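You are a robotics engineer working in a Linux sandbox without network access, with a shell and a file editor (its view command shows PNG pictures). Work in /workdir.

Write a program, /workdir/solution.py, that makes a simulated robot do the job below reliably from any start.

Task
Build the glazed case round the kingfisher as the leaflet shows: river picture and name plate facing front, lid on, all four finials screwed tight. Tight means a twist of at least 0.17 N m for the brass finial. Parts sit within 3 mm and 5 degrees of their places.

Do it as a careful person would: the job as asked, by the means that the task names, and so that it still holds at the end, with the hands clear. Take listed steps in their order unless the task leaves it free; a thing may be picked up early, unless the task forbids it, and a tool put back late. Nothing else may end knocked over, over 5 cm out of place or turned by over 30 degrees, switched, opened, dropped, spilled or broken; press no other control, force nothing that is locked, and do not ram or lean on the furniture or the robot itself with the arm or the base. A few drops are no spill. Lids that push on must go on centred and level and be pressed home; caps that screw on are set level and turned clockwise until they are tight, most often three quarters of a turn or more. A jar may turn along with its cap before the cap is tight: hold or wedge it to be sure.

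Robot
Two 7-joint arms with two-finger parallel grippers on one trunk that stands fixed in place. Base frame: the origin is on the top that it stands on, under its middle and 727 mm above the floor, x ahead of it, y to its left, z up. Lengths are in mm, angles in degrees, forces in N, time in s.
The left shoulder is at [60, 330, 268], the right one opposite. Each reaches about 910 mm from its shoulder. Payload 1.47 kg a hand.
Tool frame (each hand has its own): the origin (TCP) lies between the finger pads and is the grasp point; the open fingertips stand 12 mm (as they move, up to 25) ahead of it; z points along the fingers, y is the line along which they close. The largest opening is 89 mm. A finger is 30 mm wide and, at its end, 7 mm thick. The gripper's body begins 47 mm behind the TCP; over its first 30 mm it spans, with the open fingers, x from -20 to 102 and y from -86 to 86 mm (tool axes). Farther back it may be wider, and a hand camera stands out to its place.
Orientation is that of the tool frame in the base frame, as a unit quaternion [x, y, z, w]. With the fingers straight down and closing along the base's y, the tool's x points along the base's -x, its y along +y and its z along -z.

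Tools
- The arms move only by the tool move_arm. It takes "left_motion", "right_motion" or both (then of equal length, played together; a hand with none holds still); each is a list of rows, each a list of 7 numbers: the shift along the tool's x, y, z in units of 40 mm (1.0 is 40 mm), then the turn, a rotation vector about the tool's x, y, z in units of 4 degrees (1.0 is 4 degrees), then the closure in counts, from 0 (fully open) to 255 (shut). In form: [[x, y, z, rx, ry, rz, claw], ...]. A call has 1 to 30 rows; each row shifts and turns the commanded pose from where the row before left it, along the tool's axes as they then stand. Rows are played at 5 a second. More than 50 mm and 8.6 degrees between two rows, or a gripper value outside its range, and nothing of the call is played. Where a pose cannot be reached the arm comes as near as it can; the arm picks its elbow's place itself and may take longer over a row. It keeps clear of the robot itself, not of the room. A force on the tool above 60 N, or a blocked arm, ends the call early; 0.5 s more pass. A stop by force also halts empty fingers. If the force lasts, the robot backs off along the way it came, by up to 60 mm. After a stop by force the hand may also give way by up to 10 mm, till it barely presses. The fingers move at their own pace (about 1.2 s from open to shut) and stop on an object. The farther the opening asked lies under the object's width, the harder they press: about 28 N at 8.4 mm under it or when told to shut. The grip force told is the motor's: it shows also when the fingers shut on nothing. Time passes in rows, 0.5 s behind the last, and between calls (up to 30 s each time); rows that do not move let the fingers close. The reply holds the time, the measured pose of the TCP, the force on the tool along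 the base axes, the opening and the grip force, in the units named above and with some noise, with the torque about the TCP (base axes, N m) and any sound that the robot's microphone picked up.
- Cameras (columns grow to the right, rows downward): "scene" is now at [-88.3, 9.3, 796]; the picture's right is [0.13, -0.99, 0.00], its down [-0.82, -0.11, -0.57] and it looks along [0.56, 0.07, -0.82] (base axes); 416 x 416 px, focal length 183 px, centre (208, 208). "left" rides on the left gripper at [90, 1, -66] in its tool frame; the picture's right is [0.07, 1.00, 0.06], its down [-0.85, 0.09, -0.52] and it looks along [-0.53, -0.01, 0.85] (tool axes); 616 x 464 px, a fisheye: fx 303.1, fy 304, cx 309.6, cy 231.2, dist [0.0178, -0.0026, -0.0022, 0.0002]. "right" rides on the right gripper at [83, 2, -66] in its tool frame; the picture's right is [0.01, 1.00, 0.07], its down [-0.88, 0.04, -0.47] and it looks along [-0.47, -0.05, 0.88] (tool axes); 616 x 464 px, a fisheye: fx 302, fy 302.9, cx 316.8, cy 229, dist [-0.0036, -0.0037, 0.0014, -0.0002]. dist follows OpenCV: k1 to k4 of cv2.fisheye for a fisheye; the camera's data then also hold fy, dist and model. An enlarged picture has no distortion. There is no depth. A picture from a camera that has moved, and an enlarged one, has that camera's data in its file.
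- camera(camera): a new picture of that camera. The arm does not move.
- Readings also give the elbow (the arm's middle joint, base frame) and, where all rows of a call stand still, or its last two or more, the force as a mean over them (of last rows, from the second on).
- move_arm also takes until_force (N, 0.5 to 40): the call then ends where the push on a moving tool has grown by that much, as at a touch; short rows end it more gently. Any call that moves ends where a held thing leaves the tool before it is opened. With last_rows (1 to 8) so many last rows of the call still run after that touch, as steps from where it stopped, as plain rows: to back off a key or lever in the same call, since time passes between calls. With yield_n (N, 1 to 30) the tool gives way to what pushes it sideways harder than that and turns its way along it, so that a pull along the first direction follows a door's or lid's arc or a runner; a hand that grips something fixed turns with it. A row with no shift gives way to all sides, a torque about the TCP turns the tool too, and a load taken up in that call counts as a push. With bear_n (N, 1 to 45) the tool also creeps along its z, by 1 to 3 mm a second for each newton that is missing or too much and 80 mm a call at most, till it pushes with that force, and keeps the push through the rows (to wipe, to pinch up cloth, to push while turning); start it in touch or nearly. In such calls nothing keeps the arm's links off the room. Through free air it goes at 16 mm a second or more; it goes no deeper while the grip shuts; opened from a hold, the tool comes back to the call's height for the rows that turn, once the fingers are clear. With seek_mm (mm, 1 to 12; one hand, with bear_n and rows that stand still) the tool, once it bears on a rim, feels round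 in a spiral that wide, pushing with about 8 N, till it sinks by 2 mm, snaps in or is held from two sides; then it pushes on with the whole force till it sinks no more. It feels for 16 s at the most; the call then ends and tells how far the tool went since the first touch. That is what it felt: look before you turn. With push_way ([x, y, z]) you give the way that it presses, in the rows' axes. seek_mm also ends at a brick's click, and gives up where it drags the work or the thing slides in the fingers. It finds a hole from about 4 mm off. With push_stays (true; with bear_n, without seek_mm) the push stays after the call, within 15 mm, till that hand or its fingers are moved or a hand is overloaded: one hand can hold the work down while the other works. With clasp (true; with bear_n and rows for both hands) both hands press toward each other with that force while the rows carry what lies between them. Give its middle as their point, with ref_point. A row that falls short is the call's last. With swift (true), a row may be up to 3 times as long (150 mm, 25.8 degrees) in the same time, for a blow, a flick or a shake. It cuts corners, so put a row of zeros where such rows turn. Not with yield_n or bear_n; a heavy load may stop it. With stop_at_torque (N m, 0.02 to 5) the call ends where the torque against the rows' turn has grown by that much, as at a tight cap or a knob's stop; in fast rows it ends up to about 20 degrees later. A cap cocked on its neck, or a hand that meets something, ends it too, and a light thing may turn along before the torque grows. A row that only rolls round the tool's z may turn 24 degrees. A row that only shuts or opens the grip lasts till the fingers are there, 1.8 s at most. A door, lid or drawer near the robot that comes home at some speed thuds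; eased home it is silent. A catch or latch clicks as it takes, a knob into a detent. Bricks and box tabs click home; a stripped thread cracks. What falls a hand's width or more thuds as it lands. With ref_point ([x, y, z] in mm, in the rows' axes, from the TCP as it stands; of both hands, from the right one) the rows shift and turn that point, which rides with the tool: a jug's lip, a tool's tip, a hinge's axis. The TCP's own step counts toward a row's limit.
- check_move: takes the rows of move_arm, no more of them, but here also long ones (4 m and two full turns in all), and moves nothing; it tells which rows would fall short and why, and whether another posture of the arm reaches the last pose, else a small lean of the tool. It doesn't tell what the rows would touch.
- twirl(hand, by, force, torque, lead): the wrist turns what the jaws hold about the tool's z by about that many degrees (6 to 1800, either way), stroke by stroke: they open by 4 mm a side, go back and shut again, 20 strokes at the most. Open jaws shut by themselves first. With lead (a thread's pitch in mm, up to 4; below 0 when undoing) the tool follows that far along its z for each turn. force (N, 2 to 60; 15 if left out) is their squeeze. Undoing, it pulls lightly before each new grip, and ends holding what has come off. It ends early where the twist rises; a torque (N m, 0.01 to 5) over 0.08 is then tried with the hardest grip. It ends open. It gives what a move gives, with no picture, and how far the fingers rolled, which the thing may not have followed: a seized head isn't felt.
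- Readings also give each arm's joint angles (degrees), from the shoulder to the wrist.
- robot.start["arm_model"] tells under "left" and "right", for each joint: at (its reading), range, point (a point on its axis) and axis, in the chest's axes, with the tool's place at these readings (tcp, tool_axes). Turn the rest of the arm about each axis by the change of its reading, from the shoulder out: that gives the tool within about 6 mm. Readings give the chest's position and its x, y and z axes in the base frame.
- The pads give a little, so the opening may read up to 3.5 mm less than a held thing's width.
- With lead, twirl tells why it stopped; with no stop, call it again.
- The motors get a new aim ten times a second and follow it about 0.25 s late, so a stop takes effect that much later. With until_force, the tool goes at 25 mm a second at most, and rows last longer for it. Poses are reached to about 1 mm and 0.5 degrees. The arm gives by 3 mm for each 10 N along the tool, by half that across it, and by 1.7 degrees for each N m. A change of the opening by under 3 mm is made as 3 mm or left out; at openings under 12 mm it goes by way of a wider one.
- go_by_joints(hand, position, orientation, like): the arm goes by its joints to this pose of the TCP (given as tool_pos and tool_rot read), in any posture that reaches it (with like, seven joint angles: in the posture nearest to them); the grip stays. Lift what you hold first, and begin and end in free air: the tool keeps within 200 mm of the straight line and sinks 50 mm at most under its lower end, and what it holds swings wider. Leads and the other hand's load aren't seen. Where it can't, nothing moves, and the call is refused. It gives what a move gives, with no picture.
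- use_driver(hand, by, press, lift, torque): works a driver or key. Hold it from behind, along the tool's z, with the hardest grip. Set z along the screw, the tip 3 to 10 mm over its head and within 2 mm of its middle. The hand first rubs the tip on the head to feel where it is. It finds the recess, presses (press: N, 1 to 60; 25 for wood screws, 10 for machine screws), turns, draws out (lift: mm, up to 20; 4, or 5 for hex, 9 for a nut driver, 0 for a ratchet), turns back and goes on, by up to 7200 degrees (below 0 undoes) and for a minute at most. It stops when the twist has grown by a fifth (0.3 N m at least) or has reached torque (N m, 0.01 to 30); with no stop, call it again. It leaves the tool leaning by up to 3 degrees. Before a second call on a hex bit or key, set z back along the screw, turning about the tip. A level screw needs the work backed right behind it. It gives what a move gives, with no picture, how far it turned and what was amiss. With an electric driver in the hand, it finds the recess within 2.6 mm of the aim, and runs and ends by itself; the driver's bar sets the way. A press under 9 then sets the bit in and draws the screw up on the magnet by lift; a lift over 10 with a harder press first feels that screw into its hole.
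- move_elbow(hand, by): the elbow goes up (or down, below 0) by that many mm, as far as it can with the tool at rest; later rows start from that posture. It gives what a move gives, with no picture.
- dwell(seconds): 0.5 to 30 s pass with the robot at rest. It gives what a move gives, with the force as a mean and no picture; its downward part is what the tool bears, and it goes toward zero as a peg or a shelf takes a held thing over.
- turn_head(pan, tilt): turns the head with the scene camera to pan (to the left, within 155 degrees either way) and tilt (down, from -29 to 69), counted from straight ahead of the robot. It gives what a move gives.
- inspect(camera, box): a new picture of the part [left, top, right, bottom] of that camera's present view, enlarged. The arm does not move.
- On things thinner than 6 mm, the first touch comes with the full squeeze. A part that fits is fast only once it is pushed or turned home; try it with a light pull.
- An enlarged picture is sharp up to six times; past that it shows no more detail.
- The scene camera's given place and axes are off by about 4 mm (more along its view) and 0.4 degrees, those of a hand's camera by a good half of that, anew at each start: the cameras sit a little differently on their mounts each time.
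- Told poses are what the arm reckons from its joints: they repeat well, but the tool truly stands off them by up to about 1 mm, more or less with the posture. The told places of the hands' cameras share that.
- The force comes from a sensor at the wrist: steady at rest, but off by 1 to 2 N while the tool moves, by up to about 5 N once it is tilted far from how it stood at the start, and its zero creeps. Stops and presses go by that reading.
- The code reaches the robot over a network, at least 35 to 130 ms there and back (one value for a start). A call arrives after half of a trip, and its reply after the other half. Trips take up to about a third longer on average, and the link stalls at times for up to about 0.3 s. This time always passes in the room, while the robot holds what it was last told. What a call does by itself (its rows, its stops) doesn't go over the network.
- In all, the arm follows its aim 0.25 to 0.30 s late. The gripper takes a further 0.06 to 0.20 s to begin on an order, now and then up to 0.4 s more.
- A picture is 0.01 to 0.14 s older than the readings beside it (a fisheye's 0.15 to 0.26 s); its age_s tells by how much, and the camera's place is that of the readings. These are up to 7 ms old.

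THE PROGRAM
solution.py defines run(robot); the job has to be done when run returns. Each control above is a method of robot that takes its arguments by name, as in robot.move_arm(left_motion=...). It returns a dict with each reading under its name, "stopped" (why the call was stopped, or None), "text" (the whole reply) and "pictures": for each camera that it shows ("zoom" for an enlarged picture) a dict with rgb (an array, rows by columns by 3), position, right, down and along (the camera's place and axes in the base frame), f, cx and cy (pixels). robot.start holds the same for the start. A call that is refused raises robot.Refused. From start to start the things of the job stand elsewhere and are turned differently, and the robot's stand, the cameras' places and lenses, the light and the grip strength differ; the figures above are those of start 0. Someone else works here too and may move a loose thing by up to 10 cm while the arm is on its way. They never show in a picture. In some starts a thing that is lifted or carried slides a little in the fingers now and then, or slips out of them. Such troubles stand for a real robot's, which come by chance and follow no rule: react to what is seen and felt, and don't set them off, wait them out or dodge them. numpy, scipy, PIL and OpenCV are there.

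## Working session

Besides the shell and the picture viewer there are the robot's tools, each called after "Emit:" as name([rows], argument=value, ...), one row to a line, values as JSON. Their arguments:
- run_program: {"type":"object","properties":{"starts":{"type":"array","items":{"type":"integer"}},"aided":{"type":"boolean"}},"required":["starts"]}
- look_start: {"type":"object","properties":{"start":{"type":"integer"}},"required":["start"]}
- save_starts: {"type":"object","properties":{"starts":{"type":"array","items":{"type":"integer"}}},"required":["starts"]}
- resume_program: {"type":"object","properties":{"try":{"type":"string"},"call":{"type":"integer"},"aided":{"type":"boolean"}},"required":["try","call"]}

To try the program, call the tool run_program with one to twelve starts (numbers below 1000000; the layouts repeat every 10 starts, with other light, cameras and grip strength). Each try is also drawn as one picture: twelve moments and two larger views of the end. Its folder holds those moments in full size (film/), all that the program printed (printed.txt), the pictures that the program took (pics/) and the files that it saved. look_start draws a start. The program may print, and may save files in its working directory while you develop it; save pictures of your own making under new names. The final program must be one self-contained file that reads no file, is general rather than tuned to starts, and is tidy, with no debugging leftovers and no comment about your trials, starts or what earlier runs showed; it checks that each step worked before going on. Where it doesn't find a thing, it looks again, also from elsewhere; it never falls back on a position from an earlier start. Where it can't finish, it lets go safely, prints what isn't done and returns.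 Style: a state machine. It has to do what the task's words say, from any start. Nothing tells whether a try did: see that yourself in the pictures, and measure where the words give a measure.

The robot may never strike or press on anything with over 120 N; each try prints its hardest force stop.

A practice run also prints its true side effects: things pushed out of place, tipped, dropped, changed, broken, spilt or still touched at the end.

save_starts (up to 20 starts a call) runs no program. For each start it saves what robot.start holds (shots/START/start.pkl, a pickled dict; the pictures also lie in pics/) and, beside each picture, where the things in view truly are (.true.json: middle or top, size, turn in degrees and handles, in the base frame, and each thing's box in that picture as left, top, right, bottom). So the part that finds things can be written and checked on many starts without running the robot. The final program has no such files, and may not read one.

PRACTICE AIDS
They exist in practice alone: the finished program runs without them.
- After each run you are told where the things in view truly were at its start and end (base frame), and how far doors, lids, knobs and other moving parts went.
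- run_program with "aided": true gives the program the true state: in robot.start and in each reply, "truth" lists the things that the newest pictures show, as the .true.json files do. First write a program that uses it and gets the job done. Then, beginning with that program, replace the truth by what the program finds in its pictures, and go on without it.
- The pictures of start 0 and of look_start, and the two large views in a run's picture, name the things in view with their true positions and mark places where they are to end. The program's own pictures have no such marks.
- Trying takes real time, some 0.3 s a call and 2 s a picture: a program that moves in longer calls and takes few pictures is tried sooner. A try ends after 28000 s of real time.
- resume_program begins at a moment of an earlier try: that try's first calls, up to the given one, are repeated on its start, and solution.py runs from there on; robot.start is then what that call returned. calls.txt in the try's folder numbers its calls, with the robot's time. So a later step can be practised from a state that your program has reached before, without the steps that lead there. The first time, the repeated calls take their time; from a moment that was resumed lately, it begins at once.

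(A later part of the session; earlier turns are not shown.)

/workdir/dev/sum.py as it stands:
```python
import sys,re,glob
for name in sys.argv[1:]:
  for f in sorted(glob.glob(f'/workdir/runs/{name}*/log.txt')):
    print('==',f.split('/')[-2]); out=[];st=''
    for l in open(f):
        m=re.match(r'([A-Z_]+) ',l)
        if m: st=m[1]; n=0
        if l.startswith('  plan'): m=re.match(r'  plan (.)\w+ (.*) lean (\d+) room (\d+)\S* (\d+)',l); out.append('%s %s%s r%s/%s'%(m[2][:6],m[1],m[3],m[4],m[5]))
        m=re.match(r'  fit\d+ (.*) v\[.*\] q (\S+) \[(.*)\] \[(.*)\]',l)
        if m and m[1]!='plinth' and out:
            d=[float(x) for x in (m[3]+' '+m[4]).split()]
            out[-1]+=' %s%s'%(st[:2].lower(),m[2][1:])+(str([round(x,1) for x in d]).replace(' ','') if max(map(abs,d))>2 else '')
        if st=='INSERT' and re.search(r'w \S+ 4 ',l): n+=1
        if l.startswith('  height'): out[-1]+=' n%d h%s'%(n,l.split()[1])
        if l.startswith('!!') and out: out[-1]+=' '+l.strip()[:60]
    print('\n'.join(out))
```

```bash
cd /workdir && ls && wc -l src/* dev/* && cat mk.sh && python dev/sum.py 022 2>&1 | tail -150
```

```text
dev
lay.py
mk.sh
mont.py
pics
runs
shots
solution.py
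src
start0
   193 src/a_geometry.py
   122 src/b_kit.py
   232 src/c_vision.py
   209 src/d_bench.py
   301 src/e_arm.py
   173 src/f_plan.py
   389 src/g_job.py
    32 dev/arm.py
    60 dev/base.py
    56 dev/cal0.py
    41 dev/cal10.pkl
    20 dev/cal11.pkl
     2 dev/cal7.pkl
    20 dev/data.py
    39 dev/e1.py
    32 dev/e2.py
    31 dev/e3.py
    27 dev/e4.py
    23 dev/e5.py
    35 dev/e6.py
    31 dev/e7.py
    14 dev/ed.py
    26 dev/find_test.py
    89 dev/hook.py
    41 dev/kin.py
    32 dev/lib.py
    19 dev/m1.py
    36 dev/m2.py
    14 dev/m3.py
    18 dev/m4.py
    11 dev/m5.py
    17 dev/m6.py
    18 dev/m7.py
    16 dev/m8.py
    63 dev/meas.py
    20 dev/plan_test.py
    16 dev/rank.py
    34 dev/rec.py
    38 dev/shapes.py
    16 dev/sum.py
    14 dev/t.py
     4 dev/t2.py
    19 dev/tune.py
    44 dev/tune_bird.py
    27 dev/x_drop.py
    35 dev/x_hand.py
  2749 total
#!/bin/bash
# mk.sh dev0 | dev1 | final
cat src/*.py > solution.py
[ "$1" = final ] || { echo "SCREW=${1#dev}" >> solution.py; cat dev/hook.py >> solution.py; }
python -c "import solution"
== 022_start42
name p r0 r20/6 ap.77[4.4,-0.2,0.0,0.2,-0.0,0.1] ap.69[4.8,-5.0,0.0,-1.5,0.0,-0.6] al.82[-10.0,-0.3,1.6,-0.1,2.7,-0.6] al.88 n0 h-0.2 ve.85
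pebble l12 r20/16 ap.93 ap.94 al.83 al.94 n0 h0.8 ve.82 !! choose: no reed tuft is to be seen
reed t l24 r18/11 ap.86 ap.90 al.67 al.82 n0 h-0.4 ve.80
kingfi l0 r20/20 ap.89 ap.93 al.70 al.68 n0 h-0.4 ve.81[0.1,-1.1,-0.5,0.8,-0.4,3.7]
pillar l0 r13/13 ap.89 ap.91 al.79 al.77 n0 h-0.7 ve.73
pillar r12 r14/13 ap.92 ap.92 al.87 al.89 n0 h-1.0 ve.80
pillar r0 r13/13 ap.90 ap.90 al.87 al.87 n0 h-1.2 ve.86
pillar r0 r20/13 ap.93 ap.89 al.88 al.86 n0 h-1.1 ve.87
backdr r0 r17/17 ap.97 ap.98[0.2,-0.1,0.1,-2.4,0.1,0.1] al.66 al.64 n0 h0.5 ve.93
wide p r0 r20/15 ap.98 ap.97 al.76 al.72 n0 h-0.1 ve.87
narrow l0 r20/20 ap.86 ap.97 al.64[3.0,0.2,-0.2,0.3,0.2,0.2] al.66[-2.5,0.5,0.0,-0.0,-0.1,-0.6] n0 h0.4 ve.80
narrow r12 r20/17 ap.92[0.0,2.6,-0.0,-1.2,0.0,0.1] ap.97 al.84[3.3,-0.4,6.3,0.0,0.1,0.0] al.86 n0 h0.4 ve.84
lid l0 r20/20 ap.96 ap.97 !! carry: the part slipped out of the fingers
lid l0 r20/20 ap.96 ap.97 al.77 al.82 n0 h0.4 ve.77
finial l0 r20/15 ap.97 ap.95 al.56 al.51 n1 h5.7 ve.64
finial l0 r15/15 ap.94 ap.95 al.61 al.56 n1 h5.6 ve.64
finial l0 r20/15 ap.97 ap.93 al.61 al.62 n1 h6.1 ve.68
finial l12 r14/15 ap.93 ap.91 al.54 al.51 n1 h5.9 ve.61 !! The case is built and all four finials are tight. !! sim 1282 real 2165
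== 022_start43
name p r36 r16/6 ap.98 ap.00 al.84[2.9,-0.2,1.7,-0.4,-2.1,-0.3] al.85 n0 h-0.4 ve.94
pebble l12 r13/18 ap.93 ap.93 al.87 al.92 n0 h0.0 ve.89
reed t l24 r19/12 ap.88 ap.93 al.72 al.84 n0 h-0.4 ve.85
kingfi l0 r20/20 ap.87 ap.86 al.68 al.72 n0 h-0.3 ve.78
pillar l0 r19/13 ap.91 ap.88 al.85 al.84 n0 h-1.1 ve.83
pillar r0 r20/13 ap.91 ap.89 al.88 al.88 n0 h-1.1 ve.86
pillar r0 r12/13 ap.91 ap.89 al.87 al.87 n0 h-0.9 ve.87
pillar r0 r20/13 ap.95 ap.91 al.78 al.77 n0 h-1.0 ve.87
backdr r0 r16/17 ap.99 ap.95 al.58[0.4,0.4,4.2,0.5,0.7,0.3] al.60 n0 h0.3 ve.83
wide p r0 r20/17 ap.99 ap.97 al.83 al.82 n0 h-0.5 ve.85
narrow r12 r20/18 ap.95[0.5,2.3,-0.0,-1.3,0.1,0.2] ap.98 al.75 al.73 n0 h-0.1 ve.89
narrow r12 r20/18 ap.98[0.6,3.0,-0.0,-1.6,0.1,0.2] ap.93[2.2,-0.3,0.0,-0.1,-0.0,-0.3] al.75[-1.0,0.2,5.3,0.1,-0.3,-0.4] al.74 n0 h-0.2 ve.88
lid l0 r20/20 ap.96 ap.93 al.74 al.75 n0 h-0.2 ve.75
finial l0 r20/15 ap.93 ap.93 al.64[-1.6,0.4,3.3,0.2,-0.6,0.0] al.64 n1 h6.0 ve.66
finial l0 r14/15 ap.96 ap.92 al.64 al.68 n3 h6.2 ve.67
finial l0 r20/15 ap.97 ap.92 al.62 al.57 n1 h6.0 ve.65
finial l12 r19/15 ap.97 ap.91 al.60 al.57 n1 h6.2 ve.68 !! The case is built and all four finials are tight. !! sim 1016 real 1680
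== 022_start46
name p r36 r14/5 ap.95 ap.98 al.77[2.4,-0.7,-2.1,-0.2,-3.1,-0.3] al.83 n0 h-0.4 ve.92
pebble l12 r15/17 ap.82 ap.84 al.76 al.77 n0 h0.5 ve.74
reed t l24 r19/11 ap.80 ap.90 al.69 al.73 n0 h-0.2 ve.78
kingfi l0 r20/20 ap.79 ap.86 al.09 !! align: the kingfisher cannot be made out in the hand al.09 !! align: the kingfisher cannot be made out in the hand al.09 !! align: the kingfisher cannot be made out in the hand al.09 !! align: the kingfisher cannot be made out in the hand al.09 !! align: the kingfisher cannot be made out in the hand al.08 !! align: the kingfisher cannot be made out in the hand !! Not done: kingfisher x 1, pillar x 4, backdrop x 1, wide  !! sim 358 real 575
== 022_start52
name p r0 r13/9 ap.95 ap.96 al.77 al.87 n0 h0.9 ve.85
pebble l12 r12/17 ap.92 ap.93 al.78 al.84 n0 h-0.5 ve.80
reed t l24 r19/11 ap.89 ap.92 al.65 al.84 n0 h-0.4 ve.81
kingfi l0 r20/19 ap.87 ap.92 al.70 al.72 n0 h-0.3 ve.82
pillar l0 r13/13 ap.90 ap.90 al.85 al.83 n0 h-1.0 ve.82
pillar r12 r14/13 ap.92 ap.92 al.88 al.89 n0 h-0.2 ve.83
pillar r0 r13/13 ap.90 ap.90 al.86 al.87 n0 h-0.6 ve.87
pillar r0 r20/13 ap.93 ap.90 al.87 al.86 n0 h-0.8 ve.88
backdr r0 r15/16 ap.98 ap.98 al.62[1.0,0.1,2.7,0.6,-0.1,0.3] al.63 n0 h0.2 ve.95
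wide p r0 r20/16 ap.97 ap.91 al.78 al.73 n0 h-0.2 ve.95
narrow l0 r20/20 ap.81[1.9,-0.6,-0.0,1.6,-0.0,2.1] ap.73[-5.0,-0.7,-0.0,-1.5,0.0,0.9] !! carry: the part slipped out of the fingers
narrow l0 r15/20 ap.84[0.6,-5.1,0.1,-4.2,-0.1,-0.0] ap.83[3.8,-4.0,0.3,-3.3,4.1,0.4] al.62[1.4,-0.3,0.5,-0.1,4.1,-0.2] al.65 n0 h0.5 ve.78
narrow r12 r20/17 ap.95 ap.95 al.87 al.88 n0 h-0.2 ve.97
lid l0 r20/20 ap.98 ap.93 al.77 al.75 n0 h0.7 ve.76
finial l0 r20/15 ap.98 ap.93 al.56 al.54 n1 h5.7 ve.66
finial l0 r14/15 ap.95 ap.91 al.62 al.59 n1 h5.8 ve.64
finial l0 r20/15 ap.97 ap.09[1.7,-2.4,-0.0,-0.0,-0.0,-0.0] !! approach: the finial is not where it was
finial l0 r20/15 ap.96 ap.94 al.59 al.59 n1 h6.1 ve.60
finial l12 r16/15 ap.94 ap.89 al.57 al.54 n1 h6.0 ve.62 !! The case is built and all four finials are tight. !! sim 1270 real 2168
== 022_start58
name p l0 r17/6 ap.98 ap.99 al.77 al.82 n0 h0.9 ve.85
pebble l12 r18/16 ap.90 ap.95 al.84 al.91 n0 h-0.4 ve.91
reed t l24 r20/11 ap.93 ap.92 al.78 al.84 n0 h0.0 ve.79
kingfi l0 r20/20 ap.88 ap.86 al.70 al.71 n0 h-0.1 ve.79
pillar r0 r20/13 ap.90 ap.87 al.87 al.88 n0 h-0.5 ve.86
pillar r0 r20/13 ap.92 ap.88 al.89 al.89 n0 h-0.6 ve.86
pillar r0 r16/13 ap.93 ap.92 al.87 al.88 n0 h-0.5 ve.86
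pillar r0 r20/13 ap.89 ap.89 al.87 al.88 n0 h-0.9 ve.86
backdr r0 r15/16 ap.97 ap.97 al.57 al.60 n0 h0.3 ve.89
wide p r0 r20/15 ap.95 ap.94[-0.2,-0.2,0.0,3.0,0.0,-0.2] al.82 al.78 n0 h0.0 ve.95
narrow r12 r20/17 ap.92[-0.8,2.4,0.0,-1.2,0.1,0.4] ap.90[2.1,-0.1,0.0,-0.2,-0.0,-0.4] al.72 al.70 n0 h0.3 ve.87
narrow r12 r20/17 ap.92[-0.3,2.9,-0.0,-1.8,0.1,0.6] ap.83 al.83 al.79 n0 h-0.0 ve.92
lid l0 r20/20 ap.97 ap.93 al.80 al.79 n0 h0.4 ve.72
finial l0 r20/15 ap.94 ap.94 al.63 al.60 n1 h5.4 ve.67
finial l0 r17/15 ap.94 ap.94 al.64 al.61 n1 h5.8 ve.65
finial l0 r20/15 ap.96 ap.93 al.64 al.58 n1 h5.5 ve.64
finial l12 r13/15 ap.95 ap.93 al.62 al.60 n1 h5.7 ve.67 !! The case is built and all four finials are tight. !! sim 994 real 1616
== 022_start60
name p r0 r20/9 ap.97 ap.97 al.80[0.9,-0.1,0.1,0.1,-3.8,-0.0] al.89 n0 h1.1 ve.92
pebble l12 r17/17 ap.92 ap.85 al.81 al.84 n0 h-0.4 ve.75
reed t l24 r18/11 ap.93 ap.96 al.70 al.79 n0 h-0.1 ve.75
kingfi l0 r20/20 ap.85 ap.90 al.67 al.73 n0 h-0.5 ve.79
pillar r12 r11/13 ap.91 ap.92 al.89 al.89 n0 h-0.4 ve.86
pillar l0 r16/13 ap.90 ap.88 al.81 al.81 n0 h-0.1 ve.81
pillar r0 r11/13 ap.94 ap.91 al.87 al.87 pr.92[-0.1,-0.4,2.5,0.1,-0.0,0.3] n0 h-0.6 ve.85
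pillar r0 r20/13 ap.89 ap.90 al.87 al.88 n0 h-0.8 ve.87
backdr r0 r20/15 ap.97 ap.98 al.58 al.62 n0 h0.7 ve.89
wide p r0 r16/17 ap.94[-4.4,2.6,0.0,-1.2,0.0,-0.0] ap.95 al.79[5.1,0.1,0.4,0.1,0.0,0.1] al.71 n0 h0.0 ve.80
narrow l0 r20/20 ap.78[-3.2,-0.3,0.0,-0.6,0.0,3.7] ap.78[-3.8,3.1,-0.0,-0.4,0.0,-3.6] al.69[8.4,0.5,7.0,-0.0,-2.2,-0.5] al.69 n0 h0.2 ve.87
narrow r0 r20/20 ap.89[0.2,3.4,-0.0,-1.9,0.0,0.4] ap.90[2.3,-0.3,0.0,-0.1,-0.0,-0.5] al.86 al.85 n0 h0.4 ve.92
lid l0 r20/20 ap.96 ap.94 al.82 al.78 n0 h0.2 ve.75
finial l0 r20/15 ap.97 ap.91 al.62 al.54 n1 h4.9 ve.63
finial l0 r18/15 ap.96 ap.91 !! carry: the part slipped out of the fingers
finial l0 r19/15 ap.96 ap.92 al.63 al.57 n1 h5.1 ve.64
finial l0 r20/15 ap.94 ap.92 al.55 al.49 n1 h5.0 ve.64
finial l0 r20/15 ap.97 ap.94 al.58 al.49 n1 h4.9 ve.64 !! The case is built and all four finials are tight. !! sim 1176 real 1981
== 022_start61
name p r36 r20/6 ap.95 ap.98 al.80[1.2,-0.8,-1.0,-1.0,-3.9,-0.6] al.86 n0 h-0.3 ve.93
pebble l12 r14/18 ap.93 ap.96 al.84 al.85 n0 h-1.4 ve.85
reed t l24 r20/12 ap.93 ap.96 al.73 al.82 n0 h-0.4 ve.80
kingfi l0 r20/20 ap.85 ap.91 al.71 al.72 n0 h-0.2 ve.77
pillar r0 r16/13 ap.92 ap.91 al.83 al.82 n0 h-1.0 ve.82
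pillar r0 r20/13 ap.90 ap.85 al.87[-2.2,0.0,-0.3,0.1,-0.1,-0.2] al.87 n0 h-1.1 ve.85
pillar r0 r17/13 ap.92 ap.90 al.86 al.86 n0 h-1.6 ve.84
pillar r0 r20/13 ap.89 ap.88 al.83 al.84 n0 h-0.8 ve.83
backdr r0 r20/16 ap.96 ap.93 al.58 al.58 n0 h-0.2 ve.73
wide p r0 r16/17 ap.94 ap.82[1.0,-0.0,0.0,3.0,0.0,-0.2] al.75 al.70 n0 h-0.4 ve.76
narrow r12 r20/18 ap.98[-0.3,2.3,-0.0,-1.3,0.1,0.4] ap.88 al.70 al.70 n0 h-0.3 ve.92
narrow r24 r20/14 ap.94[-0.3,2.8,0.0,-1.3,0.1,0.1] ap.83[3.2,-0.3,-0.0,-0.1,-0.1,-0.2] al.74[-1.8,-0.4,2.8,-0.2,0.1,-0.1] al.80 n0 h-0.3 ve.83
lid l0 r20/20 ap.93 ap.96 al.75 al.71 n0 h0.0 ve.71
finial l0 r20/15 ap.93 ap.95 al.57 al.57 n3 h5.6 ve.65
finial l0 r20/15 ap.94 ap.92 al.60 al.60 n1 h5.9 ve.67
finial l0 r12/15 ap.95 ap.93 al.60 al.54 n1 h6.2 ve.65
finial l12 r18/15 ap.94 ap.90 al.58 al.55 n1 h5.9 ve.61 !! The case is built and all four finials are tight. !! sim 1002 real 1638
== 022_start7
name p r36 r20/5 ap.97 ap.00 al.84 al.80 n0 h-0.7 ve.95
pebble l12 r19/17 ap.89 ap.89 al.85 al.93 n0 h0.4 ve.86
reed t l24 r20/11 ap.92 ap.97 al.75 al.86 n0 h-0.2 ve.82
kingfi l0 r20/19 ap.87 ap.93 al.19 !! align: the kingfisher cannot be made out in the hand al.18 !! align: the kingfisher cannot be made out in the hand al.20 !! align: the kingfisher cannot be made out in the hand al.19 !! align: the kingfisher cannot be made out in the hand al.19 !! align: the kingfisher cannot be made out in the hand al.18 !! align: the kingfisher cannot be made out in the hand !! Not done: kingfisher x 1, pillar x 4, backdrop x 1, wide  !! sim 394 real 596
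```

```bash
cd /workdir && cat src/g_job.py
```

```text
# ---------------------------------------------------------------------------------- the job

class Job:
    """A state machine: each state is a method that does one step, checks it and returns the next state."""

    SETBACKS = 5        # allowed for each part

    def __init__(self, robot):
        self.readings = dict(robot.start)
        self.arms = [Arm(robot, side, self.readings) for side in ("left", "right")]
        self.arms[1].other, self.arms[0].other = self.arms
        self.bench = self.plan = None
        self.guesses = self.guess_plinth()
        self.surveys = 0
        self.setbacks = collections.Counter()
        self.trouble = None
        self.blocked = []

    def run(self):
        state = self.wake
        while state:
            try:
                state = state()
            except Setback as setback:
                print(f"{state.__name__}: {setback}")
                built = sum(part.seat is not None for part in self.bench.parts) if self.bench else -1
                self.setbacks[built] += 1
                self.trouble = setback
                state = self.recover if self.setbacks[built] <= self.SETBACKS else self.give_up

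    # ------------------------------------------------------------------------------ states

    def wake(self):
        """Get both hands up and out of the way."""
        for arm in self.arms:
            arm.rise(TRANSIT + 30)
            arm.park()
        return self.survey if self.bench else self.find_plinth

    def find_plinth(self):
        """Look at the plinth from all sides, which tells its place and size and each camera's errors."""
        rough, results = next(self.guesses, None), []
        if rough is None:
            return self.give_up
        scale = USUAL_SCALE
        for arm in self.arms:
            shape = plinth_shape(scale)
            poses = [tool for count, distance in ((3, 265), (4, 420))
                     for tool in arm.orbit(apply(rough, 70 * UP), count, (0, 22, 42), distance, 230)]
            views = arm.tour(poses, apply(rough, shape.corners))
            result = measure_plinth(views, rough, scale)
            if result is None:
                raise Setback("the plinth is not where the scene camera saw it")
            arm.correction, rough, scale = arm.correction @ result[0], *result[1:]
            beside = np.array(list(itertools.product((-145, -130, 130, 145), range(-60, 100, 10), [0])))
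            felt = [view.tints(apply(rough, beside * scale), [(shape, rough)]) for view in views]
            arm.grey = arm.grey + np.median(np.vstack(felt), axis=0)
            results.append((rough[:3, 3], rough[:3, 0], scale))
        position, axis, scale = (np.mean(values, axis=0) for values in zip(*results))
        for arm, result in zip(self.arms, results):
            arm.bias = position - result[0]
            arm.aim = shifted(arm.aim, arm.bias)
        self.bench = Bench(pose(position, heading_of(axis)), scale)
        return self.survey

    def survey(self):
        """Find all loose parts: at first as laid out, later from new places and also fallen or on the case."""
        bench, reliefs = self.bench, {}
        slant, distance = ((22, 370), (27, 400), (14, 440))[self.surveys % 3]
        rounds = [(self.arms[0], bench.trays[0], LOW_DECK), (self.arms[1], bench.trays[2], LOW_DECK)]
        if self.surveys:
            rounds.append((self.arms[self.surveys % 2], bench.trays[1], bench.deck))
        for arm, tray, deck in rounds:
            poses = arm.orbit(apply(tray, 40 * UP), 4, [slant], distance, bench.floor + 240)
            views = arm.tour(poses, apply(tray, box(170, 170, 0, 90)), fine=True)
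            if not views:
                raise Setback("the tray cannot be looked at")
            if tray is bench.trays[1]:
                bench.follow_case(views)
            reliefs[Relief(views, tray, 220)] = (0, deck) if self.surveys else ()
        self.surveys += 1
        bench.review(reliefs)
        bench.discover(reliefs)
        return self.choose

    def choose(self):
        """Plan the leaflet's next step."""
        bench = self.bench
        for kind in bench.kinds:
            for seat in bench.free_seats(kind):
                if not bench.loose(kind):
                    raise Setback(f"no {kind.name} is to be seen")
                self.plan = Planner(bench, self.arms, kind, seat, self.blocked).plan()
                self.plan.part.place = self.plan.home
                return self.approach
        return self.finish

    def approach(self):
        """Bring the open hand over the part, and see on the way that the part is still there."""
        plan, bench = self.plan, self.bench
        arm, part, kind = plan.arm, plan.part, plan.part.kind
        arm.other.park()
        arm.grip(plan.opening)
        arm.swing(arm.raised(part.place @ plan.grasp, bench.floor + TRANSIT))
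        for _ in range(2):
            view = arm.look(apply(part.place, kind.shape.corners), 15)
            part.place, support = bench.examine([view], kind, part.place, part, 0.4)
            if not support > FOUND:
                raise Setback(f"the {kind.name} is not where it was")
            tool = part.place @ plan.grasp
            arm.glide(arm.raised(tool, apply(part.place, kind.shape.corners)[:, 2].max() + 40))
        plan.home = part.place
        return self.pick

    def pick(self):
        """Lower the hand by touch and shut it. Round a lying part the fingertips may come down on the tray."""
        plan = self.plan
        arm, part, kind = plan.arm, plan.part, plan.part.kind
        tool = part.place @ plan.grasp
        if arm.glide(tool, touch=6):
            if not plan.relay or arm.tool[2, 3] > tool[2, 3] + 10:
                raise Setback(f"the hand met something on its way to the {kind.name}")
            arm.glide(at_height(arm.aim, arm.tool[2, 3] + fingertip(plan.width) - fingertip(plan.opening) + 0.7))
        arm.trim(tool)
        self.clutch(plan)
        on_rod = kind.thread and not plan.relay and length((part.place - self.bench.case @ plan.seat)[:2, 3]) < 3
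        return self.screw if on_rod else self.lift

    def lift(self):
        """Ease the part out of its holder. One that cannot stand by itself is first taken away from the table's edge."""
        plan, bench = self.plan, self.bench
        arm, part, shape = plan.arm, plan.part, plan.part.kind.shape
        arm.glide(shifted(arm.aim, 25 * (UP if plan.relay else part.place[:3, 2])), speed=40)
        if shape.low[2] < 0:
            tray, cloud = bench.trays[1], bench.obstacles(but=part)
            inward = tray[:3, 1] * (tray[:3, 1] @ (tray - part.place)[:3, 3])
            way = [shifted(arm.aim, 22 * UP + share * inward) for share in np.linspace(0, 1, 8)]
            room = min(min(clearance(tool, plan.width, cloud), shape.gap(apply(plan.grasp @ inverse(tool), cloud)).min())
                       for tool in way)
            if room > 8 and strain(arm, way, plan.width) is not None and not crowding(arm, way, plan.width):
                arm.glide(way[0])
                arm.glide(way[-1])
        return self.hand_over if plan.relay else self.carry

    def hand_over(self):
        """Pass a part that was picked up lying to the other hand, which takes it the right way up."""
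        giver, taker, part = self.plan, self.plan.relay, self.plan.part
        corners = part.kind.shape.corners
        giver.arm.rise(self.bench.floor + TRANSIT + 30)
        giver.arm.swing(taker.home @ giver.grasp, apply(inverse(giver.grasp), corners))
        taker.arm.grip(taker.opening)
        taker.arm.swing(taker.home @ taker.grasp @ pose(-STAND_OFF * UP))
        for distance, doubt in ((50, 1.0), (35, 0.4)):
            self.feel_part()
            self.gauge([arm.look(apply(part.place, corners), 12) for arm in self.arms], doubt)
            taker.arm.glide(part.place @ taker.grasp @ pose(-distance * UP), touch=6)
        if taker.arm.glide(part.place @ taker.grasp, touch=6):
            raise Setback(f"the second hand met something on its way to the {part.kind.name}")
        self.clutch(taker)
        giver.arm.grip(giver.opening)
        upright = pose((*giver.home[:2, 3], self.bench.floor - corners[:, 2].min()),
                       heading_of((self.bench.case @ taker.seat)[:, 0]))
        self.plan = replace(taker, home=upright)
        giver.arm.glide(giver.arm.aim @ pose(-STAND_OFF * UP))
        giver.arm.park()
        return self.carry

    def carry(self):
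        """Take the part over its seat, and bring the other hand's camera beside it."""
        plan, bench = self.plan, self.bench
        arm, part = plan.arm, plan.part
        self.bring_over(bench.case @ plan.seat)
        watch = plan_watch(arm.other, part, at_height(part.place, bench.floor + 225)[:3, 3], self.seated_tool(0))
        if watch is not None:
            with contextlib.suppress(Blocked):
                arm.other.swing(watch)
        return self.align

    def align(self):
        """Measure how the part sits in the hand, and hold it right over its seat."""
        plan, kind = self.plan, self.plan.part.kind
        self.feel_part()
        self.gauge(self.look_on(), 1.0)
        plan.arm.glide(self.seated_tool(kind.entry + 22))
        self.feel_part()
        self.gauge(self.look_on(), 0.4)
        if plan.arm.glide(self.seated_tool(kind.entry + 4), touch=6):
            raise Setback(f"the {kind.name} met something over its seat")
        return self.insert

    def insert(self):
        """Lower the part by touch; where it meets a rim, try again a little to the side."""
        arm, kind = self.plan.arm, self.plan.part.kind
        for x, y in ((0, 0), (1, 0), (-1, 0), (0, 1.2), (0, -1.2), (2, 0), (-2, 0)):
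            side = arm.aim[:3, :2] @ (x, y) * (1, 1, 0)
            above = shifted(self.seated_tool(kind.entry + 4), side)
            arm.glide(above)
            arm.trim(above)
            inside = max(kind.entry - 14, kind.thread - 3)
            arm.glide(at_height(arm.aim, self.seated_tool(inside)[2, 3]), speed=12, touch=4)
            if self.height() < kind.entry - min(0.45 * (kind.entry - kind.thread), 7):
                return self.screw if kind.thread else self.press
            arm.rise(above[2, 3])
        raise Setback(f"the {kind.name} does not find its way in")

    def press(self):
        """Push the part home; if the hand stops short, see whether the part has slid ahead of it."""
        arm, kind = self.plan.arm, self.plan.part.kind
        for force in (6, 14):
            if self.height() > 0.8:
                arm.glide(at_height(arm.aim, self.seated_tool(-3)[2, 3]), touch=force)
            if self.height() < 1.5:
                return self.release
            self.feel_part()
            self.gauge(self.look_on(), 1.0)
        if self.height() > 2:
            raise Setback(f"the {kind.name} sticks {self.height():.0f} mm over its seat")
        return self.release

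    def screw(self):
        """Turn the finial till it is tight; if it jams while it is still high, turn it back and begin anew."""
        plan, arm = self.plan, self.plan.arm
        grasp, plan.width = plan.part.kind.grasps[0]
        upright = pose(yaw=heading_of(plan.grasp[:, 1]) + 90) @ grasp
        if length(turn_between(plan.grasp, upright)) > 1.5 or length((plan.grasp - upright)[:3, 3]) > 1.5:
            height, plan.grasp = self.height(), upright
            arm.grip(plan.opening)
            arm.glide(self.seated_tool(height), speed=30)
            arm.trim(self.seated_tool(height))
        for _ in range(8):
            if arm.twirl(720):
                if self.height() < 3:
                    return self.release
                arm.twirl(-400)
        raise Setback("the finial does not get tight")

    def release(self):
        """Let go and draw the hand straight up."""
        plan = self.plan
        plan.arm.grip(plan.opening)
        plan.part.place = self.bench.case @ plan.seat
        plan.arm.glide(shifted(plan.arm.aim, 20 * UP), speed=50)
        plan.arm.rise(self.bench.floor + TRANSIT)
        return self.verify

    def verify(self):
        """See that the part sits where it belongs."""
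        plan, bench = self.plan, self.bench
        part, kind = plan.part, plan.part.kind
        views = self.look_on()
        part.place, support = refine(views, kind.shape, bench.case @ plan.seat, (1.5, 1.5, 3, 1, 1, 2), 5,
                                     bench.solids(part), kind.slack)
        if support < 0.8 * FOUND or not bench.sits(part, plan.seat):
            raise Setback(f"the {kind.name} does not sit in its place")
        part.seat = plan.seat
        return self.choose

    def finish(self):
        for arm in self.arms:
            arm.park()
        print("The case is built and all four finials are tight.")

    def recover(self):
        """Back off; go on with the part if it is still in the hand, else look for it anew."""
        plan = self.plan
        if plan is None:
            return self.wake
        arm = plan.arm
        self.part_hands()
        if arm.aim[2, 3] < self.bench.floor + TRANSIT - 20:
            arm.glide(shifted(arm.aim, 20 * UP), speed=40)
        if isinstance(self.trouble, Blocked):
            at_seat = arm.holding and not plan.relay
            self.blocked.append((arm, self.seated_tool(0) if at_seat else plan.home @ plan.grasp))
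            if arm.holding:
                self.put_back()
        if arm.holding:
            return self.hand_over if plan.relay else self.carry
        if plan.part.seat is None:
            self.bench.parts.remove(plan.part)
        self.plan = None
        return self.wake

    def give_up(self):
        """Put back what a hand holds, get clear and tell what is left to do."""
        with contextlib.suppress(Setback):
            if self.plan:
                self.part_hands()
                if self.plan.arm.holding:
                    self.put_back()
        with contextlib.suppress(Setback):
            self.wake()
        kinds = self.bench.kinds if self.bench else ()
        left = [f"{kind.name} x {len(self.bench.free_seats(kind))}" for kind in kinds if self.bench.free_seats(kind)]
        print("Not done:", ", ".join(left) or "the plinth was not found")

    # ------------------------------------------------------------------------------ helpers

    def guess_plinth(self):
        """Poses where the scene camera sees something like the plinth, turning the head when they run out."""
        arm = self.arms[0]
        for pan in (0, 35, -35):
            arm.call("turn_head", pan=pan, tilt=55)
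            arm.call("inspect", camera="scene", box=[133, 133, 283, 283])
            picture = self.readings["pictures"]["zoom"]
            view = View(picture, camera_pose(picture))
            middle = view.eye - view.camera[:3, 2] * view.eye[2] / view.camera[2, 2]
            yield from Relief([view], pose(middle), 350, 3).search(plinth_shape(USUAL_SCALE), pose(), 360, 2)

    def seated_tool(self, height):
        """The tool pose that holds the part so high over its seat."""
        return shifted(self.bench.case @ self.plan.seat @ self.plan.grasp, height * UP)

    def height(self):
        """How high over its seat the part in hand is."""
        return self.plan.arm.tool[2, 3] - self.seated_tool(0)[2, 3]

    def look_on(self):
        """Views of the part and the case from both hands, made to agree on the case."""
        bench, arm, part = self.bench, self.plan.arm, self.plan.part
        corners = apply(part.place, part.kind.shape.corners)
        scene = np.r_[corners, apply(bench.case, bench.plinth.corners)]
        views = [arm.look(scene), arm.other.look(scene), arm.other.look(corners, 20)]
        bench.follow_case(views)
        return views

    def clutch(self, plan):
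        """Shut the fingers, and check by their opening that they have the part."""
        arm = plan.arm
        arm.grip(0)
        if not plan.width - 4 < arm.width < plan.width + 3 or not arm.holding:
            arm.grip(plan.opening)
            raise Setback(f"the fingers missed the {plan.part.kind.name}")
        if plan.relay:
            plan.grasp = inverse(plan.part.place) @ arm.tool

    def feel_part(self):
        """Check that the part is still in the hand, and reckon where it is."""
        plan = self.plan
        if not plan.arm.holding:
            raise Setback(f"the {plan.part.kind.name} slipped out of the fingers")
        plan.part.place = plan.arm.tool @ inverse(plan.grasp)

    def gauge(self, views, doubt):
        """Measure where the part sits in the hand; it may have slid down."""
        plan, part, kind = self.plan, self.plan.part, self.plan.part.kind

        def fit(slide, size):
            spread = np.array([4 * size, 0.8, 4 * size, *kind.wobble]) * (1, 1, 1, 1, size, 1)
            place, support = refine(views, kind.shape, shifted(part.place, -slide * UP), spread, 10 * size,
                                    self.bench.solids(part), kind.slack, plan.arm.tool @ pose(12 * UP))
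            return 0.02 * (slide > 0) - np.nan_to_num(support), place

        fits = [fit(0, doubt)] + [fit(slide, 0.7) for slide in range(6, 31, 6)]
        if all(-cost < FOUND + 0.1 for cost, _ in fits):
            fits.append(fit(0, 3.0))
        cost, place = cheapest(fits)[0]
        if -cost < FOUND:
            raise Setback(f"the {kind.name} cannot be made out in the hand")
        part.place, plan.grasp = place, inverse(place) @ plan.arm.tool

    def part_hands(self):
        """If the hands are close together, draw back the one that does not carry the part."""
        arm = self.plan.arm.other
        if length((arm.aim - arm.other.aim)[:3, 3]) < STAND_OFF + 40:
            arm.grip(opening_for(arm.width))
            arm.glide(arm.aim @ pose(-STAND_OFF * UP))

    def bring_over(self, place):
        """Lift the part in hand and carry it over that place."""
        plan = self.plan
        arm, part = plan.arm, plan.part
        target = lifted(self.bench, arm, part.kind, place, plan.grasp)
        arm.rise(target[2, 3])
        arm.swing(target, apply(inverse(plan.grasp), part.kind.shape.corners))
        part.place = arm.tool @ inverse(plan.grasp)

    def put_back(self):
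        plan, arm = self.plan, self.plan.arm
        arm.other.park()
        self.bring_over(plan.home)
        arm.glide(shifted(plan.home @ plan.grasp, 30 * UP))
        arm.glide(shifted(plan.home @ plan.grasp, -2 * UP), touch=4)
        arm.grip(plan.opening)


def run(robot):
    Job(robot).run()
```

```bash
cd /workdir && cat src/a_geometry.py src/b_kit.py
```

```text
"""Build the glazed case round the kingfisher.

Every part has a solid model whose edges are fitted to pictures of the hand cameras. One hand
fetches a part and holds it over its place, the other looks on from the side, and the part is
lowered by touch. Lengths are in mm, angles in degrees, poses are 4 x 4 matrices in the base frame.
"""
import collections
import contextlib
import copy
import itertools
from dataclasses import dataclass, replace
from functools import cached_property, lru_cache

import cv2
import numpy as np
from scipy.optimize import least_squares
from scipy.spatial import ConvexHull
from scipy.spatial.transform import Rotation

# ---------------------------------------------------------------------------------- geometry

UP = np.array([0.0, 0.0, 1.0])


def pose(position=(0, 0, 0), yaw=0.0, pitch=0.0, roll=0.0):
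    matrix = np.eye(4)
    matrix[:3, :3] = Rotation.from_euler("ZYX", [yaw, pitch, roll], degrees=True).as_matrix()
    matrix[:3, 3] = position
    return matrix


def twist(step):
    """The pose of a shift (first three numbers) and a rotation vector (last three)."""
    matrix = np.eye(4)
    matrix[:3, :3] = cv2.Rodrigues(np.radians(np.asarray(step[3:6], float)))[0]
    matrix[:3, 3] = step[:3]
    return matrix


def fingers_down(position, heading, lean=0.0):
    """A tool pose with the camera's side toward heading; the fingers lean that way by lean."""
    return pose(position, heading, -lean, 180)


def inverse(matrix):
    return np.linalg.inv(matrix)


def apply(matrix, points):
    return np.asarray(points, float) @ matrix[:3, :3].T + matrix[:3, 3]


def shifted(matrix, shift):
    moved = matrix.copy()
    moved[:3, 3] += shift
    return moved


def at_height(matrix, z):
    return shifted(matrix, UP * (z - matrix[2, 3]))


def heading_of(vector):
    return np.degrees(np.arctan2(vector[1], vector[0]))


def direction(heading):
    return np.array([np.cos(np.radians(heading)), np.sin(np.radians(heading)), 0.0])


def length(vectors):
    return np.linalg.norm(vectors, axis=-1)


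def unit(vectors):
    return vectors / np.maximum(length(vectors), 1e-9)[..., None]


def turn_between(a, b):
    """The rotation vector, in the axes of pose a, that turns it into pose b."""
    return Rotation.from_matrix(a[:3, :3].T @ b[:3, :3]).as_rotvec(degrees=True)


def tilt_of(matrix):
    return np.degrees(np.arccos(np.clip(matrix[2, 2], -1, 1)))


def box(half_x, half_y, bottom, top, at=(0, 0)):
    corners = itertools.product((-half_x, half_x), (-half_y, half_y), (bottom, top))
    return np.array(list(corners), float) + (*at, 0)


def lathe(*profile, at=(0, 0), sides=24):
    """The corners of a round solid, from (radius, height) pairs."""
    ring = np.array([direction(360 * k / sides) for k in range(sides)])
    return np.vstack([ring * radius + (*at, z) for radius, z in profile])


def egg(centre, half, pitch=0.0):
    ball = lathe(*[direction(a)[:2] for a in range(-80, 81, 20)], sides=18)
    return apply(pose(centre, 0, pitch), ball * half)


def hull_edges(hull, spacing=3.0):
    """Samples of a convex solid's edges: rows of point, tangent and the two faces' normals."""
    rows = []
    for face, (corners, neighbours) in enumerate(zip(hull.simplices, hull.neighbors)):
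        for opposite, other in enumerate(neighbours):
            normals = hull.equations[[face, other], :3]
            if other > face and normals[0] @ normals[1] < 0.9999:
                a, b = hull.points[np.delete(corners, opposite)]
                count = int(np.ceil(length(b - a) / spacing))
                rows += [[a + (b - a) * (k + 0.5) / count, b - a, *normals] for k in range(count)]
    rows = np.array(rows)
    rows[:, 1] = unit(rows[:, 1])
    return rows


def hull_planes(hull):
    return np.unique(hull.equations.round(5), axis=0)


def hull_skin(hull, spacing=6.0):
    """Points all over a convex solid's faces."""
    points = []
    for a, b, c in hull.points[hull.simplices]:
        count = int(np.ceil(max(length(b - a), length(c - a), length(c - b)) / spacing))
        u, v = np.triu_indices(count + 1)
        points.append(a + np.outer(v - u, b - a) / count + np.outer(u, c - a) / count)
    points = np.vstack([hull.points] + points)
    return points[np.unique((2 * points / spacing).round(), axis=0, return_index=True)[1]]


def outside(planes, points):
    """How far the points lie outside each of the planes."""
    return points @ planes[:, :3].T + planes[:, 3]


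class Shape:
    """A union of convex solids, with holes cut in; blurs are solids with no crisp outline."""

    def __init__(self, solids, cuts=(), blurs=(), scale=1.0, clear=False):
        self.solids, self.cuts, self.blurs = (
            [ConvexHull(np.asarray(points) * scale) for points in group] for group in (solids, cuts, blurs))
        self.clear = clear
        self.planes = [hull_planes(hull) for hull in self.solids + self.blurs]
        self.corners = np.vstack([hull.points for hull in self.solids + self.blurs])
        self.low, self.high = self.corners.min(0), self.corners.max(0)
        self.middle = (self.low + self.high) / 2

    @cached_property
    def skin(self):
        return np.vstack([hull_skin(hull) for hull in self.solids + self.blurs])

    @cached_property
    def edges(self):
        edges = np.vstack([hull_edges(hull) for hull in self.solids])
        for cut in self.cuts:
            edges = edges[outside(hull_planes(cut), edges[:, 0]).max(1) > 0.01]
        for cut, planes in itertools.product(self.cuts, self.planes):
            rim = hull_edges(cut)
            gaps = outside(planes, rim[:, 0])
            rim[:, 2] = rim[:, 3] = planes[gaps.argmax(1), :3]
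            on_one_face = (gaps.max(1) < 0.01) & ((gaps > -0.01).sum(1) == 1)
            edges = np.vstack([edges, rim[on_one_face]])
        return edges[self.gap(edges[:, 0]) > -0.05]

    def gap(self, points):
        """About how far the points lie from the shape; below zero inside it."""
        return np.min([outside(planes, points).max(1) for planes in self.planes], axis=0)

    def hides(self, points, eye, grow=-0.1):
        """Which of the points the shape, grown by so much, hides from the eye."""
        hidden = np.zeros(len(points), bool)
        for planes in self.planes:
            start, end = outside(planes, points) - grow, outside(planes, eye) - grow
            if not self.clear and end.max() > 0:
                crossing = start / np.where(start == end, 1e-9, start - end)
                enter = np.where(start > end, crossing, 0).max(1)
                leave = np.where(start < end, crossing, 1).min(1)
                hidden |= np.maximum(enter, 0) < np.minimum(leave, 1)
        return hidden

    def outline(self, eye):
        """Points and tangents of the edges that show from the eye."""
        facing = ((eye - self.edges[:, :1]) * self.edges[:, 2:]).sum(2) > 0
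        bend = (self.edges[:, 2] * self.edges[:, 3]).sum(1)
        crisp = (bend < 0.75) & (not self.clear) | (bend > 0.9999)
        edges = self.edges[(facing[:, 0] != facing[:, 1]) | (facing[:, 0] & crisp)]
        edges = edges[~self.hides(edges[:, 0], eye)]
        return edges[:, 0], edges[:, 1]



# ---------------------------------------------------------------------------------- the kit
# Sizes are those of a kit of scale 1. The case's frame lies on the tray under the middle of the
# sand; its front, with the slot for the name plate, is toward -y.

RODS = [(85, 52), (85, -52), (-85, -52), (-85, 52)]
WOOD, SAND, PILLAR_TOP, LID_TOP, ROD_TIP = 37.4, 38.0, 168.4, 175.6, 185.6
ROUND = 10          # the step in which turns of a round part are tried
USUAL_SCALE = 0.95
FINGERTIP = 24.5    # ahead of the TCP
PITCH = 1.0         # of the rods' thread
TIGHT = 0.21        # N m
LOW_DECK = 13.5     # the height of the holders, and of the lid as it is laid out
UPRIGHT = 10        # the most that a part leans that has not fallen


@dataclass(eq=False)
class Kind:
    """A sort of part. Its origin is the middle of the face that it is seated on."""
    name: str
    shape: Shape
    symmetry: int                   # the smallest turn about z that leaves it the same
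    tints: dict                     # the colours of its body or its faces, as View.tints tells them
    rest: float = 0.0               # its origin's height over the tray, as laid out
    stand: Shape = None             # the holder that it is laid out on
    seats: list = ()                # its places, in the case's frame
    entry: float = 0.0              # how high over its seat it first meets the case
    thread: float = 0.0             # how much of that way is made by screwing
    grasps: list = ()               # pairs of a tool pose in its own frame and the width between the fingers
    wobble: tuple = (0.5, 4, 0.5)   # how far it may turn in the fingers, about the tool's axes
    slack: float = 0.2              # how far the true thing may differ from its shape
    falls: list = ()                # the tilts, and turns about its own z, at which it lies after a fall
    waists: list = ()               # where it is held then: height, width, and the turn from one way to the next
    second_grasps: list = ()        # more grasps for the hand that takes it over
    lettered: bool = False          # whether there is writing on its front

    def postures(self, decks):
        """Its poses over a point of the tray: as laid out, and as it may lie after a fall on decks of such heights."""
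        yield pose(UP * self.rest)
        for deck, (tilt, spin) in itertools.product(decks, self.falls):
            lying = pose(roll=tilt) @ pose(yaw=spin) @ pose(-self.shape.middle)
            yield shifted(lying, UP * (deck - apply(lying, self.shape.corners)[:, 2].min()))


def plinth_shape(scale):
    rods = [lathe((3, 33), (3, ROD_TIP - 1.6), (2, ROD_TIP), at=rod, sides=16) for rod in RODS]
    holes = [lathe((3.4, 30), (3.4, SAND), at=(-42, -12)), lathe((4.4, 30), (4.4, SAND), at=(54, 22)),
             box(6.9, 6.9, 30, SAND, (12, 0)), box(28.9, 3.3, 30, WOOD, (0, -77.1))]
    holes += [box(11.9, 11.9, 33, WOOD, rod) for rod in RODS]
    return Shape([box(108, 80, 8, WOOD, (0, -8)), box(71, 45, WOOD - 0.1, SAND)] + rods, holes, scale=scale)


def part_kinds(scale):
    """The parts, in the leaflet's order."""

    def shape(*solids, **more):
        return Shape(solids, scale=scale, **more)

    def kind(name, form, symmetry, seats, rest, entry, waists=(), **more):
        seats = [pose(np.array(seat[:3]) * scale, *seat[3:]) for seat in seats]
        waists = [(height * scale, width * scale, turn) for height, width, turn in waists]
        return Kind(name, form, symmetry, seats=seats, rest=rest * scale, entry=entry * scale, waists=waists, **more)

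    def grasps(width, height, most=24, spins=(0,), offsets=(0,)):
        """With the fingertips at that height of the part; fingers that lean, up to most, rock on their corners."""
        return [(fingers_down((x * scale, 0, height * scale + abs(lean) / 10), spin, lean)
                 @ pose((6 * np.sign(lean), 0, -FINGERTIP)), width * scale)
                for lean in sorted(range(-most, most + 1, 12), key=abs) for spin in spins for x in offsets]

    def pane(name, half, seats, **paint):
        form = shape(box(half, 1.5, 0, 128.8), cuts=[box(half - 1.8, 1.5, 0, 127)], clear=not paint)
        return kind(name, form, 360 if paint else 180, seats, rest=5.2, entry=PILLAR_TOP - WOOD,
                    tints=paint or dict(top=(-0.18, -0.05)), stand=shape(box(35, 14, 0, 23)),
                    grasps=grasps(3, 99, spins=(0, 180) if paint else (0,)),
                    falls=[(90, 0)], waists=[(height, 2 * half, 180) for height in (65, 35)])

    pebble = shape(lathe((14, 0), (17.3, 3), (17.8, 8), (16.5, 14), (11, 19.5), (3, 21.8)),
                   lathe((1.7, -9), (3, -4), (3, 0), sides=12), cuts=[lathe((0.6, 21), (0.6, 21.8), sides=16)])
    reed = shape(lathe((7.1, 0), (7.4, 3), (7.4, 18.5), (6, 22)), lathe((2.2, -9), (4, -4), (4, 0), sides=12),
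                 blurs=[lathe((5.5, 22), (5.5, 91), sides=8)])
    beak = np.r_[apply(pose((-29, 0.9, 96.6), pitch=80), lathe((4.4, 0), sides=12)), [(-56, 0.9, 93.1)]]
    peg = np.r_[box(5.4, 4, -11, 0), box(4, 5.4, -11, 0), box(3.5, 3.5, -14, 0)]
    bird = shape(lathe((13.3, 0), (10.5, 29.5)), peg, egg((-16.1, 0.9, 97.2), (15.2, 13.2, 13.6)), beak,
                 blurs=[np.r_[egg((0, 0, 57), (19, 16, 42), -22), egg((16, 0, 42), (12, 17, 30), -20)]])
    groove = [box(2.1, 2.1, 0, 131, (8.9, 0)), box(2.1, 3.5, 134.995, 135, (8.9, 0))]
    grooves = [apply(pose(yaw=90 * k), cut) for k in range(4) for cut in groove]
    pillar = shape(np.r_[box(11, 11, 1, 134), box(10, 10, 0, 135)], cuts=[lathe((3.8, 0), (3.8, 135))] + grooves)
    lid = shape(box(100, 67, 0, 6.7), lathe((11.9, 16.5), (11.9, 27.5), (9, 31), (0, 33)),
                cuts=[box(70, 41, 0, 6.7)] + [lathe((4, 0), (4, 6.7), at=rod) for rod in RODS])
    finial = shape(lathe((8.5, 0), (8.5, 3.6)), lathe((12.4, 3.6), (12.4, 12.6), sides=36),
                   lathe((7.8, 12.6), (4.6, 16.1), sides=16), lathe((4.6, 16.1), (6.5, 19.6), (0, 30.6), sides=16))
    return [
        kind("name plate", shape(box(28.1, 2.5, 0, 29)), 360, [(0, -77.1, 29.2)], rest=5, entry=8.2,
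             tints=dict(top=(0, 0), back=(0.1, -0.05)), lettered=True, stand=shape(box(36, 11, 0, 12)),
             grasps=grasps(5, 15, 12, (0, 180), (0, 12, -12)) + grasps(56.2, 13, 36, (90, -90)), wobble=(1, 4, 1.5),
             falls=[(tilt, 0) for tilt in (30, 60, 90)], waists=[(14.5, 56.2, 180)]),
        kind("pebble", pebble, ROUND, [(-42, -12, SAND)], rest=14, entry=9,
             tints=dict(body=(0, 0)), slack=0.7, stand=shape(box(12, 12, 0, 14)),
             grasps=grasps(35.5, 2.5, 12), wobble=(1.5, 2, 0.1),
             falls=[(tilt, 0) for tilt in (36, 110, 138, 160, 180)], waists=[(9, 35.5, ROUND)]),
        kind("reed tuft", reed, ROUND, [(54, 22, SAND)], rest=14, entry=9,
             tints=dict(body=(-0.15, -0.5)), stand=shape(box(12, 12, 0, 14)), grasps=grasps(14.8, 22),
             falls=[(90, 0)], waists=[(height, 14.8, ROUND) for height in range(-6, 55, 12)],
             second_grasps=grasps(14.8, 48, 12) + grasps(14.8, 72, 12)),
        kind("kingfisher", bird, 360, [(12, 0, SAND)], rest=17.6, entry=14,
             tints=dict(body=(-0.55, 0.2)), slack=0.4, stand=shape(box(20, 20, 0, 17.6)),
             grasps=grasps(32.3, 48, 12, (0, 180), (-3,)), wobble=(1, 4, 1.2),
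             falls=[(88, spin) for spin in (-30, 0, 30, 150, 180, 210, 270)], waists=[(-18, 11.5, 90)]),
        kind("pillar", pillar, 90, [(*rod, 33.4) for rod in RODS], rest=0, entry=ROD_TIP - 33.4,
             tints=dict(body=(0.23, -0.08)), grasps=grasps(22, 100),
             falls=[(0, 0), (90, 0)], waists=[(height, 22, 90) for height in (70, 45, 20)]),
        pane("backdrop", 77.3, [(0, 52, WOOD)], front=(-0.2, 0.17), back=(0.12, -0.2), top=(0.08, -0.13)),
        pane("wide pane", 77.3, [(0, -52, WOOD)]),
        pane("narrow pane", 44.3, [(85, 0, WOOD, 90), (-85, 0, WOOD, 90)]),
        kind("lid", lid, 180, [(0, 0, PILLAR_TOP)], rest=8.4, entry=ROD_TIP - PILLAR_TOP,
             tints={}, stand=shape(*[box(5, 40, 0, 8, (x, 0)) for x in (-50, 50)]),
             grasps=grasps(23.8, 14, spins=range(0, 180, 15)), wobble=(1, 3, 2), falls=[(0, 0)]),
        kind("finial", finial, ROUND, [(*rod, LID_TOP) for rod in RODS], rest=0, entry=ROD_TIP - LID_TOP, thread=6.5,
             tints=dict(body=(0.18, -0.5)), slack=0.3, grasps=grasps(25.5, 2.7), wobble=(0.5, 1.5, 0.1),
             falls=[(0, 0), (124, 0)], waists=[(-3, 25.5, ROUND)], second_grasps=grasps(13, 16, 0)),
    ]
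```

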